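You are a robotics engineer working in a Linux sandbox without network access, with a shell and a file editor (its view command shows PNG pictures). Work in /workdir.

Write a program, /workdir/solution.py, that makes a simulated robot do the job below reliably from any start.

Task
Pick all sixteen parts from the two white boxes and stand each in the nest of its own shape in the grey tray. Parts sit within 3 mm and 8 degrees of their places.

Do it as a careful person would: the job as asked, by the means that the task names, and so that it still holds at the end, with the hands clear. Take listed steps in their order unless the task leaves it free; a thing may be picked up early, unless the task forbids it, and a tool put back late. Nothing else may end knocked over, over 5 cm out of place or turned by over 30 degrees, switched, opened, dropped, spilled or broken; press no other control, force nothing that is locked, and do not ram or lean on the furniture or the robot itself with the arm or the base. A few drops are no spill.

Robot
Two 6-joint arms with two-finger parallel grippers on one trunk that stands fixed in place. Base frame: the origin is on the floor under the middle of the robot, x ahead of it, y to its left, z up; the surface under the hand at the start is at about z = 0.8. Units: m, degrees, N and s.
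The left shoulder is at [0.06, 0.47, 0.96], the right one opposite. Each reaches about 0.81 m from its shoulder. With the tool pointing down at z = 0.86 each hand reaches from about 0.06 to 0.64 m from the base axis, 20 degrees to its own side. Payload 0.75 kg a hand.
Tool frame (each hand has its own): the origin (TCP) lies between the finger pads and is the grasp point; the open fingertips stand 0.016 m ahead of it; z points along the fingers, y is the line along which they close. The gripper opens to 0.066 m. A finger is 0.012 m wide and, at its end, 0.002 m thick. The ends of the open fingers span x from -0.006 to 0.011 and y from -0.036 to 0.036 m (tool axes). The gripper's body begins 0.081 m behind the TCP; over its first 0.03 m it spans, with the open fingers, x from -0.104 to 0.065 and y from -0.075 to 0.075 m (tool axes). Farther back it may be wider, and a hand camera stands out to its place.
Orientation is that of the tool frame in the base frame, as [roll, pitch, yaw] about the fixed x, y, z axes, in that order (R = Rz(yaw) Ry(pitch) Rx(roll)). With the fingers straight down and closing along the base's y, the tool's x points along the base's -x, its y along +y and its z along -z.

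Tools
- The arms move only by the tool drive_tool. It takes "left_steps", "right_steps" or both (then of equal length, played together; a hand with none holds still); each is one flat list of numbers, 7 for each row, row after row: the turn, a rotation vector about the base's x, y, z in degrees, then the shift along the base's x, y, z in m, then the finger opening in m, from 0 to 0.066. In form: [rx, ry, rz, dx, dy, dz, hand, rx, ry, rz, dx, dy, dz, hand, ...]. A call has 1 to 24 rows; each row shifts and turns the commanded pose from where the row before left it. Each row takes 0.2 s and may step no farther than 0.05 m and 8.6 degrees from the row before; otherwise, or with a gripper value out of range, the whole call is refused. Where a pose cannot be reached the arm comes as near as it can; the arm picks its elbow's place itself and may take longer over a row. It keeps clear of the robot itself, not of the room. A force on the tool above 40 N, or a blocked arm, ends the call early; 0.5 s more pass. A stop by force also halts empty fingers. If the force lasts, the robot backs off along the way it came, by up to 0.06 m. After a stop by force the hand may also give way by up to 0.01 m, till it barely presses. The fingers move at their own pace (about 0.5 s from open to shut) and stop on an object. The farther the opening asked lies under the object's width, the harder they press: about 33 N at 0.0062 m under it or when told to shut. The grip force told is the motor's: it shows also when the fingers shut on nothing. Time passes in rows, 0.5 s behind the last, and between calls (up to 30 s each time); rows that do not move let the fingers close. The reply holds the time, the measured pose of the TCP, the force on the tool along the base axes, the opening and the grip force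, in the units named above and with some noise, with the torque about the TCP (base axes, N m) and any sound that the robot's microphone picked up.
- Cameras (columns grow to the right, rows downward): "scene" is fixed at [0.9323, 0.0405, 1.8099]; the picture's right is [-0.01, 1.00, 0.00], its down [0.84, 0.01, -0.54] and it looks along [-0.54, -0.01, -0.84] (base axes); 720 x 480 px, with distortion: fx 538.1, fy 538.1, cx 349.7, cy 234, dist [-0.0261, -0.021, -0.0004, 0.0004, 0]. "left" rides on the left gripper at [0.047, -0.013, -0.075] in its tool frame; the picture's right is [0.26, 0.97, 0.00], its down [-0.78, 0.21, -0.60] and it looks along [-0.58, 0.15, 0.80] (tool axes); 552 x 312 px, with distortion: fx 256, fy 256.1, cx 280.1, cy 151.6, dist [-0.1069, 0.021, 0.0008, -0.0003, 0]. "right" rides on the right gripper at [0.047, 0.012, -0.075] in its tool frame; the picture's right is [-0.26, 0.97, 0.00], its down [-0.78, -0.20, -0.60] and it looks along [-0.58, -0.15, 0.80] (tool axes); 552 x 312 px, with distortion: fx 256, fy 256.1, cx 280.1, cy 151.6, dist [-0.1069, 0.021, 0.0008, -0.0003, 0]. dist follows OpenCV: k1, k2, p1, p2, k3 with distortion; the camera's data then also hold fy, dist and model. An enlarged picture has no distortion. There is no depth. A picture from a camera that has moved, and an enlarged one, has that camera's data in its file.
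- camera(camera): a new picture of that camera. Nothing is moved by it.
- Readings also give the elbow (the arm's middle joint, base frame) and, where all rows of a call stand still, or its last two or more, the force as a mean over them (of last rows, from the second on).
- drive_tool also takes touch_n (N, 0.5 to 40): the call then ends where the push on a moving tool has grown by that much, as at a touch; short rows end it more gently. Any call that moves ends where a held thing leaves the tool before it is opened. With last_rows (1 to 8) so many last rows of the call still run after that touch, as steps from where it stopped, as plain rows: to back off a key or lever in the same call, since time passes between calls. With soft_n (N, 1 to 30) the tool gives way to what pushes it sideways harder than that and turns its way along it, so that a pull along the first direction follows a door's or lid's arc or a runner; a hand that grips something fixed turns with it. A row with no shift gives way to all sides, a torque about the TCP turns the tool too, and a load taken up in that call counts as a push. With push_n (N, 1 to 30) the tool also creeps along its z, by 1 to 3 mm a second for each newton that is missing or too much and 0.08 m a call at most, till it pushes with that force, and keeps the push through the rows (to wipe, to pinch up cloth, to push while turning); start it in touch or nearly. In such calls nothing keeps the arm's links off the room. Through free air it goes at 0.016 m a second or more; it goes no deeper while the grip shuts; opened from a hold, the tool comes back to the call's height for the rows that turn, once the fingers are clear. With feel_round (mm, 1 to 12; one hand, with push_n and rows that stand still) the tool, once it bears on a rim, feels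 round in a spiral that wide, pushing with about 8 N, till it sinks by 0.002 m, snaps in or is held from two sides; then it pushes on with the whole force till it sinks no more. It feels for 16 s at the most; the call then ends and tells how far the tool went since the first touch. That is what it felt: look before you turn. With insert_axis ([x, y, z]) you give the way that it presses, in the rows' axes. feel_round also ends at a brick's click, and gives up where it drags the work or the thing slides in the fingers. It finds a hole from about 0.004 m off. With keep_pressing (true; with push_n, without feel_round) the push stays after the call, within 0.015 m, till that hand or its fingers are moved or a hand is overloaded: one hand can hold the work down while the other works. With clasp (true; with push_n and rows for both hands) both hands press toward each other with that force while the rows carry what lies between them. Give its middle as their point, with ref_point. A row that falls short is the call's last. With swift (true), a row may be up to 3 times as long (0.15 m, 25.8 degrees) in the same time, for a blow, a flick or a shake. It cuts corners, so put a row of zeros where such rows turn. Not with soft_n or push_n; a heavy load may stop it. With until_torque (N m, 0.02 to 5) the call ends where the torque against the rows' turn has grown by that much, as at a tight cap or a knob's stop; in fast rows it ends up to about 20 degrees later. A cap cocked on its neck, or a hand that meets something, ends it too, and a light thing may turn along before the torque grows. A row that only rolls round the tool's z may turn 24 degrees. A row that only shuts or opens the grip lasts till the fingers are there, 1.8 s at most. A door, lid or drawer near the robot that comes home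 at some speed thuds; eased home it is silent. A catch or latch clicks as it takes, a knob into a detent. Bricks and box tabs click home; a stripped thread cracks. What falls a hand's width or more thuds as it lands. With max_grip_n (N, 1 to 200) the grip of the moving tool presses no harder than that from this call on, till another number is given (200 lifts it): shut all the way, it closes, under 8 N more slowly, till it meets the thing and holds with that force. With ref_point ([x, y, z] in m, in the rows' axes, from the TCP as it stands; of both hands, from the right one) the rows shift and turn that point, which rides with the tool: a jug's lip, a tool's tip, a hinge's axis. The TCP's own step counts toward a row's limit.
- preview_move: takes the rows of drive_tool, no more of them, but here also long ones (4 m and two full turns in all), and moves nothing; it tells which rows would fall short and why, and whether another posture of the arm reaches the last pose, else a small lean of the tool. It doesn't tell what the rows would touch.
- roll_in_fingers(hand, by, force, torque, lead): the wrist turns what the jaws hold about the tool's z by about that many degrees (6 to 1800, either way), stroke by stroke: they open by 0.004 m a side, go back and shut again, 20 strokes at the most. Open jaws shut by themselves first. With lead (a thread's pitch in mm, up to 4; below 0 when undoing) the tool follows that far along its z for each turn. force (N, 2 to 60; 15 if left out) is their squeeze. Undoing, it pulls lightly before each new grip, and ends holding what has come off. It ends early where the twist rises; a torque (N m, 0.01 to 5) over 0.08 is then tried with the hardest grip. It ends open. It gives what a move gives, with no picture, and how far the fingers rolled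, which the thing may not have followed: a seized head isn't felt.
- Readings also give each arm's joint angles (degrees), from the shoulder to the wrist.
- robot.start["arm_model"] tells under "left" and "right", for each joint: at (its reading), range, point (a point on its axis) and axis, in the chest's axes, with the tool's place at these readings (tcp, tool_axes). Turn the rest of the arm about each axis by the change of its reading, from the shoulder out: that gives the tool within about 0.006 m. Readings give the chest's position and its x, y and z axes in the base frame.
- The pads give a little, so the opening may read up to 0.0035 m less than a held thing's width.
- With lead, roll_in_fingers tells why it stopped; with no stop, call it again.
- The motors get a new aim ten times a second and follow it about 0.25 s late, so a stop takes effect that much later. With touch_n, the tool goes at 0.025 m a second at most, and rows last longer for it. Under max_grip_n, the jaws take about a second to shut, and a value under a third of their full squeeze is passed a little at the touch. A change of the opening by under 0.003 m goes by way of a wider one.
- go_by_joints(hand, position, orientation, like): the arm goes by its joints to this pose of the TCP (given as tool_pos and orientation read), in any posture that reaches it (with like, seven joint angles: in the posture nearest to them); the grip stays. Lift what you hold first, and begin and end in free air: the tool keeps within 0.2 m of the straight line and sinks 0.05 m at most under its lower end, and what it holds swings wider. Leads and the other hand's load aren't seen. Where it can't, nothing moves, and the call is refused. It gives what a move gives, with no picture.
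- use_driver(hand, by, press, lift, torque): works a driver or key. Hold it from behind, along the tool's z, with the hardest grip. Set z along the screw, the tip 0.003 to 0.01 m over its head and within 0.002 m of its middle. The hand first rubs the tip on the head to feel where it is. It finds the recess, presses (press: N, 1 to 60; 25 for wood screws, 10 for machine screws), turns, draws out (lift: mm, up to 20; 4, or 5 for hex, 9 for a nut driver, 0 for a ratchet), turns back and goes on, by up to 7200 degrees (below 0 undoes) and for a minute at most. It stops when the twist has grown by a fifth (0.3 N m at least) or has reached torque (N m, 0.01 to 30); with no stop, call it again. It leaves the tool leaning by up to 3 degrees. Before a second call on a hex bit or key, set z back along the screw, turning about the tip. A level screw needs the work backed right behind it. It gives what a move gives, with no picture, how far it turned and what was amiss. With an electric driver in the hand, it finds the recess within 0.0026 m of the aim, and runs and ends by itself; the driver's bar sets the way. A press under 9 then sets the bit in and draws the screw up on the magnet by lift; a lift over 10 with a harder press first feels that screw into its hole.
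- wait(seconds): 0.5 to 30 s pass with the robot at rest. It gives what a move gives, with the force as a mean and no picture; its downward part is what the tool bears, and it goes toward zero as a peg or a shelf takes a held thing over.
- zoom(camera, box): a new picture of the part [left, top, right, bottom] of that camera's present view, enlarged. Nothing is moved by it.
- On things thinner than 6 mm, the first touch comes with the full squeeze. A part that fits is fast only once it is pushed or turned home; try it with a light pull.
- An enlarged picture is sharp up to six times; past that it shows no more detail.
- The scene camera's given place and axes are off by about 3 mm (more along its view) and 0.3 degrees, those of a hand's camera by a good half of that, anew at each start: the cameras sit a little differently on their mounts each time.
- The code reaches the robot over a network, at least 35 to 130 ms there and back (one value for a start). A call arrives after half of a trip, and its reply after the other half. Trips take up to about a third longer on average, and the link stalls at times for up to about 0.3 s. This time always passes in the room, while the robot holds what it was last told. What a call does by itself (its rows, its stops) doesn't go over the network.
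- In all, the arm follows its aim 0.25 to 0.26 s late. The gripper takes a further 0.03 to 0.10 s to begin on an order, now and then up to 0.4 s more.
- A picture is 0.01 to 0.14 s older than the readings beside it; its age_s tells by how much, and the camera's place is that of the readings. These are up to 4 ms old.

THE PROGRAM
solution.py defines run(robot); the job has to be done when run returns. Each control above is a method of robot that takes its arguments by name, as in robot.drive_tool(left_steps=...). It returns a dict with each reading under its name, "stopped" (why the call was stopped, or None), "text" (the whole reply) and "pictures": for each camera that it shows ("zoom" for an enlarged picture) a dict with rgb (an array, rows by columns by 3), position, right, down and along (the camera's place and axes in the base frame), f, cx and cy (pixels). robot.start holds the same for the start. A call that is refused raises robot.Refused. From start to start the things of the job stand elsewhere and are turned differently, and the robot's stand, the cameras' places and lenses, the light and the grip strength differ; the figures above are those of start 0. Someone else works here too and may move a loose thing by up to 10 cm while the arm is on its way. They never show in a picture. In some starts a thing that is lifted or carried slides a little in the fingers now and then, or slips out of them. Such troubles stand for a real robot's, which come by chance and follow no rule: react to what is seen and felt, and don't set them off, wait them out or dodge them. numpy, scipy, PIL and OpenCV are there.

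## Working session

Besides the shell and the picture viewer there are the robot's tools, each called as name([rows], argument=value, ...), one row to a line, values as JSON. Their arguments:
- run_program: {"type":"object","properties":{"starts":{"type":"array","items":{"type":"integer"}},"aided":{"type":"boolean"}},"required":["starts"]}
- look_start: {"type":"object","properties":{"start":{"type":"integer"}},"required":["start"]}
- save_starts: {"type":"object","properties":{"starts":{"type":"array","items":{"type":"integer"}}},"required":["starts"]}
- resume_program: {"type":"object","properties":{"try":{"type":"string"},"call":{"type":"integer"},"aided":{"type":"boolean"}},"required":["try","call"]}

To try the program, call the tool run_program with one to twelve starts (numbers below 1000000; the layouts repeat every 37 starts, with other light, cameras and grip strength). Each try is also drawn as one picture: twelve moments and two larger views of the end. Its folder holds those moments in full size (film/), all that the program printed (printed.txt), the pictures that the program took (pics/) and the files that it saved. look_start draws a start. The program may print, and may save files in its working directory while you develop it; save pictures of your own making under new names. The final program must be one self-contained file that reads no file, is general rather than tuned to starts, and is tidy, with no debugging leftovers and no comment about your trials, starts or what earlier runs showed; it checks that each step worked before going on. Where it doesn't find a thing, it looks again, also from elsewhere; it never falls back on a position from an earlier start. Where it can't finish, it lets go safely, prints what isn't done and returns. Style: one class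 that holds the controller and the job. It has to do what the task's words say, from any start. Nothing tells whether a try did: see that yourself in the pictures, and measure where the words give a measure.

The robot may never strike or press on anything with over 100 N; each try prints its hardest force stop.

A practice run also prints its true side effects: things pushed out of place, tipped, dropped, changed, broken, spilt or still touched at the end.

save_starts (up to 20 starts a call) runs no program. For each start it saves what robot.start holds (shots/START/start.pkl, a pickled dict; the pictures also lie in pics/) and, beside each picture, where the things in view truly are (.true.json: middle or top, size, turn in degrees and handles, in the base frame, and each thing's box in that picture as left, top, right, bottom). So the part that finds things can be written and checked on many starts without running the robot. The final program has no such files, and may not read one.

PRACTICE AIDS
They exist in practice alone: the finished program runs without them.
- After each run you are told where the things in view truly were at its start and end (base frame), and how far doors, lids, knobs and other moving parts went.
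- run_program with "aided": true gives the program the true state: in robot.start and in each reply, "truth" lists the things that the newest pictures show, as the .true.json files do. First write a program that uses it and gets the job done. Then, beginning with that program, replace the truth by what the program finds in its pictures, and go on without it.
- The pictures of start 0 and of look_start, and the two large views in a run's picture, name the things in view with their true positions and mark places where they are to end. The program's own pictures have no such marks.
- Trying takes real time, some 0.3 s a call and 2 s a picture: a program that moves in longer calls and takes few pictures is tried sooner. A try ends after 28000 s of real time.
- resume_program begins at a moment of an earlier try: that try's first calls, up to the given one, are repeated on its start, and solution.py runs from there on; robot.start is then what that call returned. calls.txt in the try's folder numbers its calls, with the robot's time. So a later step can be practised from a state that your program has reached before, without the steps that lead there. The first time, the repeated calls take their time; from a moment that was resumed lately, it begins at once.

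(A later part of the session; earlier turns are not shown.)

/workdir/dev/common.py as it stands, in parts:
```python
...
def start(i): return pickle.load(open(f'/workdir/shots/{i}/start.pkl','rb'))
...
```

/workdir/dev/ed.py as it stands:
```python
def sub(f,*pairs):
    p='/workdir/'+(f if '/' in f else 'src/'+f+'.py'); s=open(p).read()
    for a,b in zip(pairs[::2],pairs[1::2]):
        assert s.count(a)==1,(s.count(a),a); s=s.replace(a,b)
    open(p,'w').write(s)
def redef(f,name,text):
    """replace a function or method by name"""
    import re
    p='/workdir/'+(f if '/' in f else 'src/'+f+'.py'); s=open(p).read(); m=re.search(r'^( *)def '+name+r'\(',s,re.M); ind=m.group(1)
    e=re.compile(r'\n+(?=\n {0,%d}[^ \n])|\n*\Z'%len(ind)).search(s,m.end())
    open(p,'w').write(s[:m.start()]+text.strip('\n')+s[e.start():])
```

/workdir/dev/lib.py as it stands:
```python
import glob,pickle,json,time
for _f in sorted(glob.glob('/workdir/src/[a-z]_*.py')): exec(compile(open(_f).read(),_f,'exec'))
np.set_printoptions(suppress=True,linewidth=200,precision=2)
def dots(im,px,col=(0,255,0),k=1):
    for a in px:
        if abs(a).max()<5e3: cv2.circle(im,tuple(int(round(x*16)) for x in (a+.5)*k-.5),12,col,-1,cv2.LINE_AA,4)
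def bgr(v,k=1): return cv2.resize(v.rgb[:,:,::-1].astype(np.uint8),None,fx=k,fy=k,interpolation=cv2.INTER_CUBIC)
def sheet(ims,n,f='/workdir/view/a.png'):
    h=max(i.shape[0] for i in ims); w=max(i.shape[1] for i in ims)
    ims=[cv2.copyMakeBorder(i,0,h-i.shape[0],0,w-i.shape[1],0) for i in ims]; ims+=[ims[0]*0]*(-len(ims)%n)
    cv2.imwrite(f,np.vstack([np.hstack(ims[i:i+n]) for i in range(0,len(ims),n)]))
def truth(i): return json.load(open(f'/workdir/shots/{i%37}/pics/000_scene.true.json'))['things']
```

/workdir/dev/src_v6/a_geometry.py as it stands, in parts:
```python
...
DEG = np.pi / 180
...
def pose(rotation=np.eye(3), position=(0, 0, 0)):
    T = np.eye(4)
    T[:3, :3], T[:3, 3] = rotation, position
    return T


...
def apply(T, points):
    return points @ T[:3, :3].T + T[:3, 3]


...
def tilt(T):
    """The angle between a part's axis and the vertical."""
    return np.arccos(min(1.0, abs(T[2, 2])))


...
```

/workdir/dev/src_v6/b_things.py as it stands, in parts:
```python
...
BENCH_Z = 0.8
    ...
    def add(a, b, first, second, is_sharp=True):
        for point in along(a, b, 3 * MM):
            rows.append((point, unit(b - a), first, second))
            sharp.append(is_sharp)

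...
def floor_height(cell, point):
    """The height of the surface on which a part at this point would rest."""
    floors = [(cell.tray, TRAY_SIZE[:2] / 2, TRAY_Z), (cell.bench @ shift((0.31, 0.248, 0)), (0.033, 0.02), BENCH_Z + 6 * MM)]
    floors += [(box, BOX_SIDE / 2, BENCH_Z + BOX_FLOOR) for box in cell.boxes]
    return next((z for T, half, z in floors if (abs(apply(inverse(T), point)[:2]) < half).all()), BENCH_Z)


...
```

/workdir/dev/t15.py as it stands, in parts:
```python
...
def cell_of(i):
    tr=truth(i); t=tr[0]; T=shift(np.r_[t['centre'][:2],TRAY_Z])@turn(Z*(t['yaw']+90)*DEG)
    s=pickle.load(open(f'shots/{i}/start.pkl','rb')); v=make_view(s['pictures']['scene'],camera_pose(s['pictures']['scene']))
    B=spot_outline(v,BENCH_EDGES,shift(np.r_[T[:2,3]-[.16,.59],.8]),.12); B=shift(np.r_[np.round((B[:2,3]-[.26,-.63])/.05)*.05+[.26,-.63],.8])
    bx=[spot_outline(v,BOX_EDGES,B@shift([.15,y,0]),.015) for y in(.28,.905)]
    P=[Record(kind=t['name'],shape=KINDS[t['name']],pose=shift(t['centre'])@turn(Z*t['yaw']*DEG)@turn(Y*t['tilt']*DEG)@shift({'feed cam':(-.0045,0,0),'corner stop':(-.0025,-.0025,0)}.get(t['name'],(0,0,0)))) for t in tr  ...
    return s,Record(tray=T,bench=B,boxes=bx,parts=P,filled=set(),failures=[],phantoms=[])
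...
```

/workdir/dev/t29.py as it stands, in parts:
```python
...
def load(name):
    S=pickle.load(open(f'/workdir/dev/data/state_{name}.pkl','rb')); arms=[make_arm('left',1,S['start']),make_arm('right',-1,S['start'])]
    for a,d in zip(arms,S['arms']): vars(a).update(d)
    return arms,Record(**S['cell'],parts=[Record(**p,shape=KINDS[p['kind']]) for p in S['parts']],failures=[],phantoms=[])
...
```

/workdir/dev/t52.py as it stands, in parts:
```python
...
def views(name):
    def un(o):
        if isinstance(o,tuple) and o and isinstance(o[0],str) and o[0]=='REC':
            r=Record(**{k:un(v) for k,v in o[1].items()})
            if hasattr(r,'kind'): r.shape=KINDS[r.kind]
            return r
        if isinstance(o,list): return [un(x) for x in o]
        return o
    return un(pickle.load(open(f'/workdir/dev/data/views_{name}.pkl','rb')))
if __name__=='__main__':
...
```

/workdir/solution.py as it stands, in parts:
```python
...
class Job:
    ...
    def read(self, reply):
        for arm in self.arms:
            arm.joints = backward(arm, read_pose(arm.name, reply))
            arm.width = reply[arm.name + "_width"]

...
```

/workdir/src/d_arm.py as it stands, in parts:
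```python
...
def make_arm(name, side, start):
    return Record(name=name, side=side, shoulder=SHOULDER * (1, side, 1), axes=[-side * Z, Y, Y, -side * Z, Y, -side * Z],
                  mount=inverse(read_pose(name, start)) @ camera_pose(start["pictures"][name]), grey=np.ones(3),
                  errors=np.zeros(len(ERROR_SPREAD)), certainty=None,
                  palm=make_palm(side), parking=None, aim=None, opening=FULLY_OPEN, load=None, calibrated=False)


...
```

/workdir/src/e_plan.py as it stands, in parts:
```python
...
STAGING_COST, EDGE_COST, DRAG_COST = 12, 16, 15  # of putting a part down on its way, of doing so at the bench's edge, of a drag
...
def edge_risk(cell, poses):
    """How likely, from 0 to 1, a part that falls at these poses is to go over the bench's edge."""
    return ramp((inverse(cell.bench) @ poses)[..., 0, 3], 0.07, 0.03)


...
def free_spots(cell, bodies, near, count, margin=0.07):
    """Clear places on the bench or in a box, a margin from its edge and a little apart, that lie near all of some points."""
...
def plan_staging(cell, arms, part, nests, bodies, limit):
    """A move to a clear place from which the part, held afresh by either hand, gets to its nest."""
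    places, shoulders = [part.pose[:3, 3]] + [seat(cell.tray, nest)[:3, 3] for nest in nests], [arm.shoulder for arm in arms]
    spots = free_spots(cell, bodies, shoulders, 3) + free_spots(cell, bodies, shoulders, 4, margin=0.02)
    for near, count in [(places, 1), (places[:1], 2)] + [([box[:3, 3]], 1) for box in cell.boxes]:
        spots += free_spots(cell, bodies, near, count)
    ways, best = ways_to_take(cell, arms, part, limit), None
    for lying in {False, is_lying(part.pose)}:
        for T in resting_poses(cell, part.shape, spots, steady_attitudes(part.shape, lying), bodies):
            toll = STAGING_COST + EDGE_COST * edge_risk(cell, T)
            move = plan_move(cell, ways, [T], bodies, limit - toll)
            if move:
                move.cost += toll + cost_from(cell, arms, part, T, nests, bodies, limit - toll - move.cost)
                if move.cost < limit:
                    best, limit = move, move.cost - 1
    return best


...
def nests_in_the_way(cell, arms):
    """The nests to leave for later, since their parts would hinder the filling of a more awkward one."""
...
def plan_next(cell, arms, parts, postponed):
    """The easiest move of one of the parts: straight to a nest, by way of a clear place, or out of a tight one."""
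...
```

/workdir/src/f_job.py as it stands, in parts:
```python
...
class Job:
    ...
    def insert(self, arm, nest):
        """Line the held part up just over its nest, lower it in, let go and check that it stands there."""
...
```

View /workdir/view/a.png

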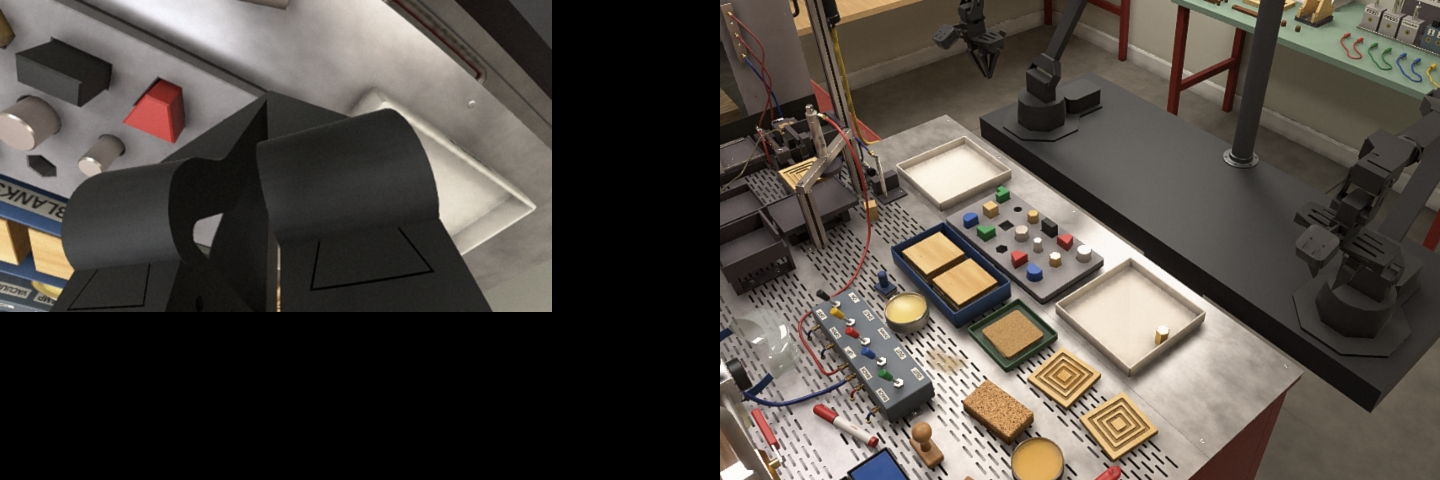

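```bash
cd /workdir && python3 - <<'EOF'
import pickle
st,calls,_=pickle.load(open('/workdir/runs/034_start2065/out.pkl','rb'))
for i in (435,436,437,493,494,495):
    n,k,r=calls[i]; print(i+1,n,r.get('right_tool_pos'),r.get('right_width'))
EOF
dev/L 034_start2065 19 48 | grep calib | cut -c1-100; OMP_NUM_THREADS=1 python3 dev/replay.py 034_start2065 365 371 395 402 425 431 435 489 493 >/dev/null
```

```text
436 drive_tool [0.6048, -0.2647, 0.8425] 0.0403
437 drive_tool [0.6062, -0.264, 0.8424] 0.0
438 drive_tool [0.6062, -0.2643, 0.8421] 0.0401
494 drive_tool [0.6081, -0.2542, 0.8418] 0.0401
495 drive_tool [0.6085, -0.2545, 0.8417] 0.0
496 drive_tool [0.609, -0.2549, 0.8421] 0.0401
[21 calib left [ 8.8 -1.1 -1.6 5.1 -0.8 -2.3] 275 0.95
[23 calib left [-1. 1.6 0.9 0.1 -0.2 0.2] 305 0.93
[25 calib left [ 0.6 1.7 -0.7 0.1 -0.1 -0. ] 366 0.92
[28 calib left [-0.2 0.7 -0.6 0.2 -0.1 0.1] 311 0.93
[30 calib left [ 0.9 1.5 -0.3 -0.1 0.4 -0.1] 209 0.93
[35 calib right [-2.8 -2. 1.7 1.9 0.5 -0.5] 312 0.92
[37 calib right [ 0.8 1.7 -0.2 0.2 -0.2 0.1] 246 0.90
[39 calib right [ 0.5 0.1 0.2 -0.1 -0.1 -0. ] 307 0.89
[42 calib right [-0.5 -0.6 -0.4 -0.1 0. -0. ] 315 0.89
[44 calib right [ 0.8 -0. 0.1 -0.3 0.3 0.2] 312 0.90
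```

View /workdir/view/a.png

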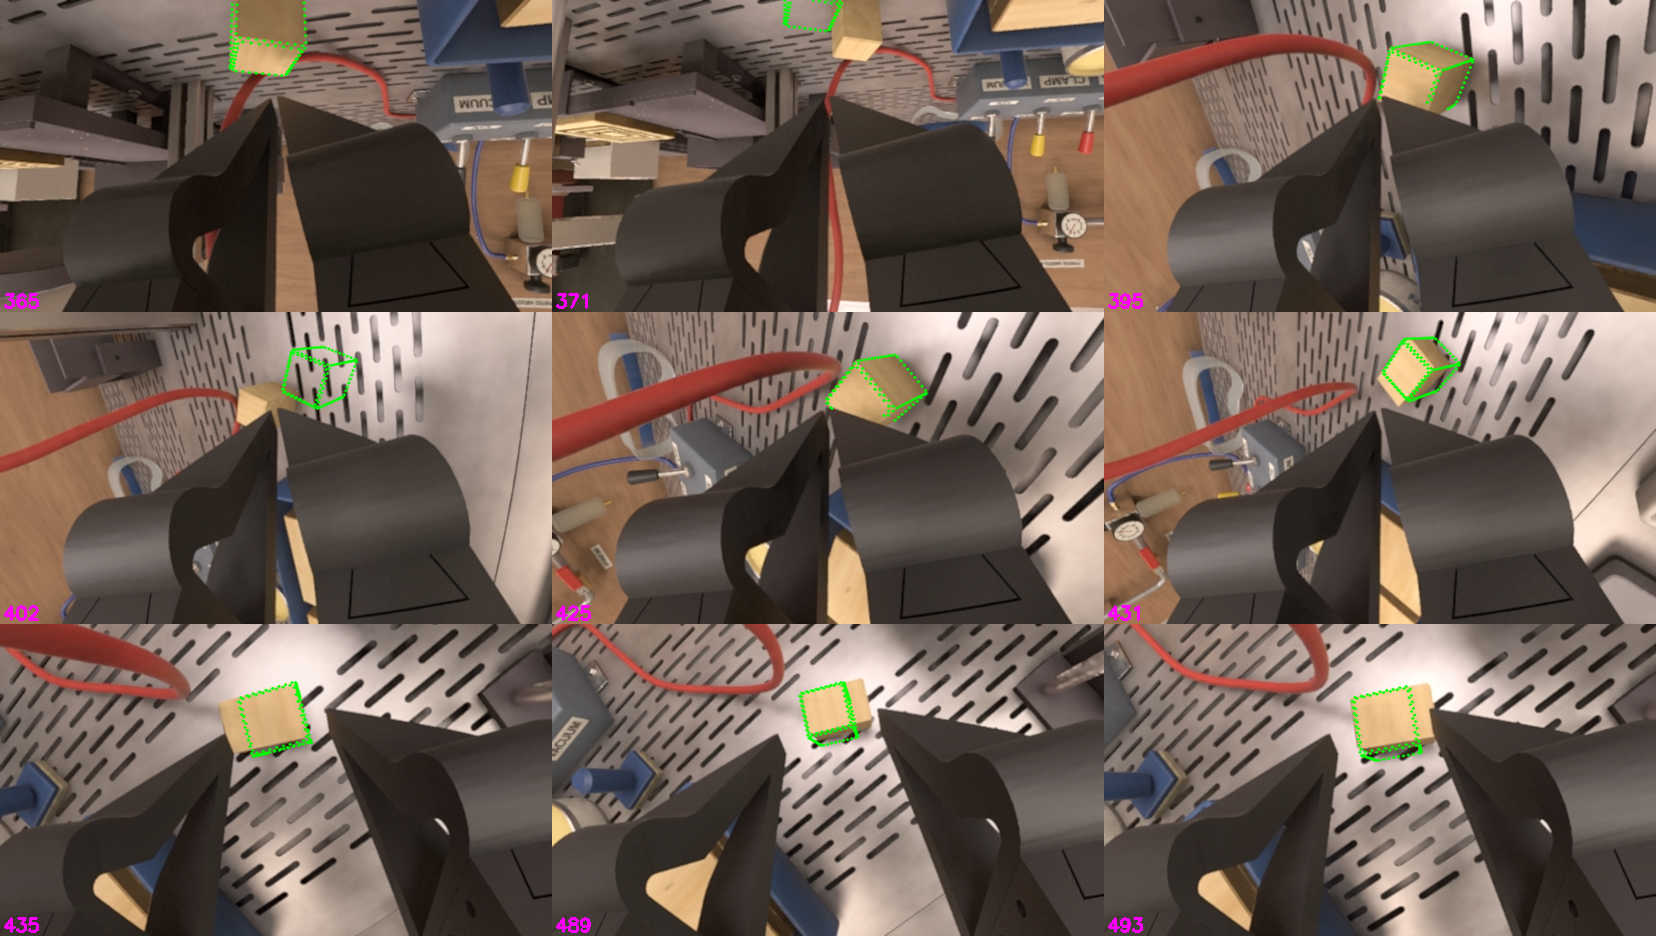

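```bash
cd /workdir && cp -r src dev/src_v7 && cat > dev/t54.py <<'EOF'
"""how round parts get to their nests, all layouts"""
from t15 import *
tot=np.zeros(5,int)
for i in range(int(sys.argv[1]),37,2):
    s,cell=cell_of(i); arms=[make_arm('left',1,s),make_arm('right',-1,s)]; t0=time.time(); out=[]
    for k in range(40):
        m=cell.parts and (plan_next(cell,arms,cell.parts,nests_in_the_way(cell,arms)) or out.append('|') or plan_next(cell,arms,cell.parts,set()))
        if not m: break
        if m.part.shape.round:
            w='' if m.nest is not None else 'OPEN' if floor_height(cell,m.end.pose[:3,3])==BENCH_Z else 'box'
            L=[round(tilt(e.pose@m.grip.pose)/DEG) for e in(m.start,m.end)]
            tot+=[w=='OPEN',w=='box',w=='' and L[1]>35,w=='' and L[1]>50,0]
            if w or m.start.cost+m.end.cost>14: out.append(f"{m.arm.name[0]}:{m.part.kind[:3]}>{w or m.nest} {m.start.cost:.0f}+{m.end.cost:.0f} {L[0]}/{L[1]};")
        if m.nest is None: m.part.pose=m.end.pose
        else: cell.filled.add(m.nest); cell.parts=[p for p in cell.parts if p is not m.part]
    tot[4]+=len(cell.parts); print(i,*out,'LEFT' if cell.parts else '',*[p.kind for p in cell.parts],f'{time.time()-t0:.0f}s',flush=True)
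print('open, box, >35, >50, left',tot)
EOF
cat > /tmp/e.py <<'EOF'
import sys; sys.path.insert(0,'/workdir/dev')
from ed import *
sub('e_plan','''    """A move to a clear place from which the part, held afresh by either hand, gets to its nest."""
''','''    """A move to a clear place from which the part, held afresh by either hand, gets to its nest.

    A round part is best put down in a box, where it cannot roll off the bench.
    """
''','''    for near, count in [(places, 1), (places[:1], 2)] + [([box[:3, 3]], 1) for box in cell.boxes]:
        spots += free_spots(cell, bodies, near, count)
''','''    spots += free_spots(cell, bodies, places, 1) + free_spots(cell, bodies, places[:1], 2)
    for box, inward in zip(cell.boxes, (1, -1)):
        for point in apply(box, np.array([(0, 0, 0), (-0.06, 0.06 * inward, 0)])):
            spots += free_spots(cell, bodies, [point], 1)
''','''            toll = STAGING_COST + EDGE_COST * edge_risk(cell, T)
''','''            may_roll = part.shape.round and floor_height(cell, T[:3, 3]) == BENCH_Z
            toll = STAGING_COST + EDGE_COST * (edge_risk(cell, T) + may_roll)
''')
EOF
export OMP_NUM_THREADS=1; (python3 dev/t54.py 0 > /tmp/old0 &) ; sleep 4; python3 /tmp/e.py; timeout 560 python3 dev/t54.py 0 > /tmp/new0; cat /tmp/old0 /tmp/new0
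```

```text
0  17s
2  21s
4 l:gui>OPEN 5+0 0/0;  14s
6 l:gui>OPEN 3+3 15/15;  10s
8 l:rou>5 16+9 38/38;  12s
10 l:gui>OPEN 0+0 0/0;  8s
12  14s
14  14s
16  16s
18 l:gui>OPEN 0+0 0/0;  13s
20  53s
22  8s
24 l:rou>8 13+12 38/38; l:gui>OPEN 0+0 0/0;  30s
26 l:gui>OPEN 0+0 8/8; l:rou>8 8+7 30/30;  20s
28  4s
30  24s
32 l:rou>8 11+7 38/38; l:gui>1 11+11 45/45;  10s
34  10s
36 l:gui>1 14+10 45/45;  15s
open, box, >35, >50, left [6 0 5 0 0]
0  17s
2  22s
4 l:gui>1 17+6 30/30;  15s
6 l:gui>1 17+9 45/45;  9s
8 l:rou>5 16+9 38/38;  12s
10 l:gui>box 0+0 0/0;  9s
12  15s
14  14s
16  19s
18 l:gui>1 14+15 45/45;  12s
20  56s
22  10s
24 l:rou>8 13+12 38/38; l:gui>OPEN 0+0 0/0;  34s
26 l:rou>8 8+7 30/30; l:gui>box 0+0 0/0;  21s
28  4s
30  24s
32 l:rou>8 11+7 38/38; l:gui>1 11+11 45/45;  10s
34  12s
36 l:gui>1 14+10 45/45;  16s
open, box, >35, >50, left [1 2 7 0 0]
```

```bash
cd /workdir && cat build.sh && ./build.sh && wc -l solution.py && python3 -c "import ast;ast.parse(open('solution.py').read())" && tail -30 solution.py && grep -n "open(\|pickle\|\.save\|imwrite\|truth" solution.py
```

```text
#!/bin/bash
# ./build.sh        -> final solution.py ; ./build.sh N -> with logging, stops after N transfers
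cd /workdir; cat src/[a-z]_*.py > solution.py
[ -n "$1" ] && sed "s/stop=LIMIT/stop=$1/" dev/debug_tail.py >> solution.py
python3 -c "import runpy; runpy.run_path('solution.py')" && wc -l solution.py
1848 solution.py
1848 solution.py
        sure = [part for part in cell.parts if part.score > SURE]
        strays = [part for part in sure if floor_height(cell, part.pose[:3, 3]) == TRAY_Z]
        if not self.seat_parts(strays) and not self.seat_parts(sure):
            if missing_kinds(cell, sure if thorough else cell.parts):
                self.sweep()
            self.seat_parts(cell.parts)
            cell.phantoms += cell.parts
        return False

    def run(self):
        troubles = RuntimeError, ValueError, cv2.error, self.robot.Refused
        most, fruitless = 0, 0
        while fruitless < PATIENCE:
            try:
                if self.work(thorough=fruitless % 2 == 1):
                    print("All sixteen parts stand in their nests.")
                    return
            except troubles as trouble:
                print(f"Looking again, because {trouble}.")
            fruitless = 0 if len(self.cell.filled) > most else fruitless + 1
            most = max(most, len(self.cell.filled))
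        for step in (self.free_hands, self.free_hands, self.park):
            with suppress(*troubles):
                step()
        empty = [kind for nest, (kind, _) in enumerate(NESTS) if nest not in self.cell.filled]
        print("Not done:", "no part in the nest for " + ", ".join(empty) if empty else "the last check of the tray failed")


def run(robot):
    Job(robot).run()
```

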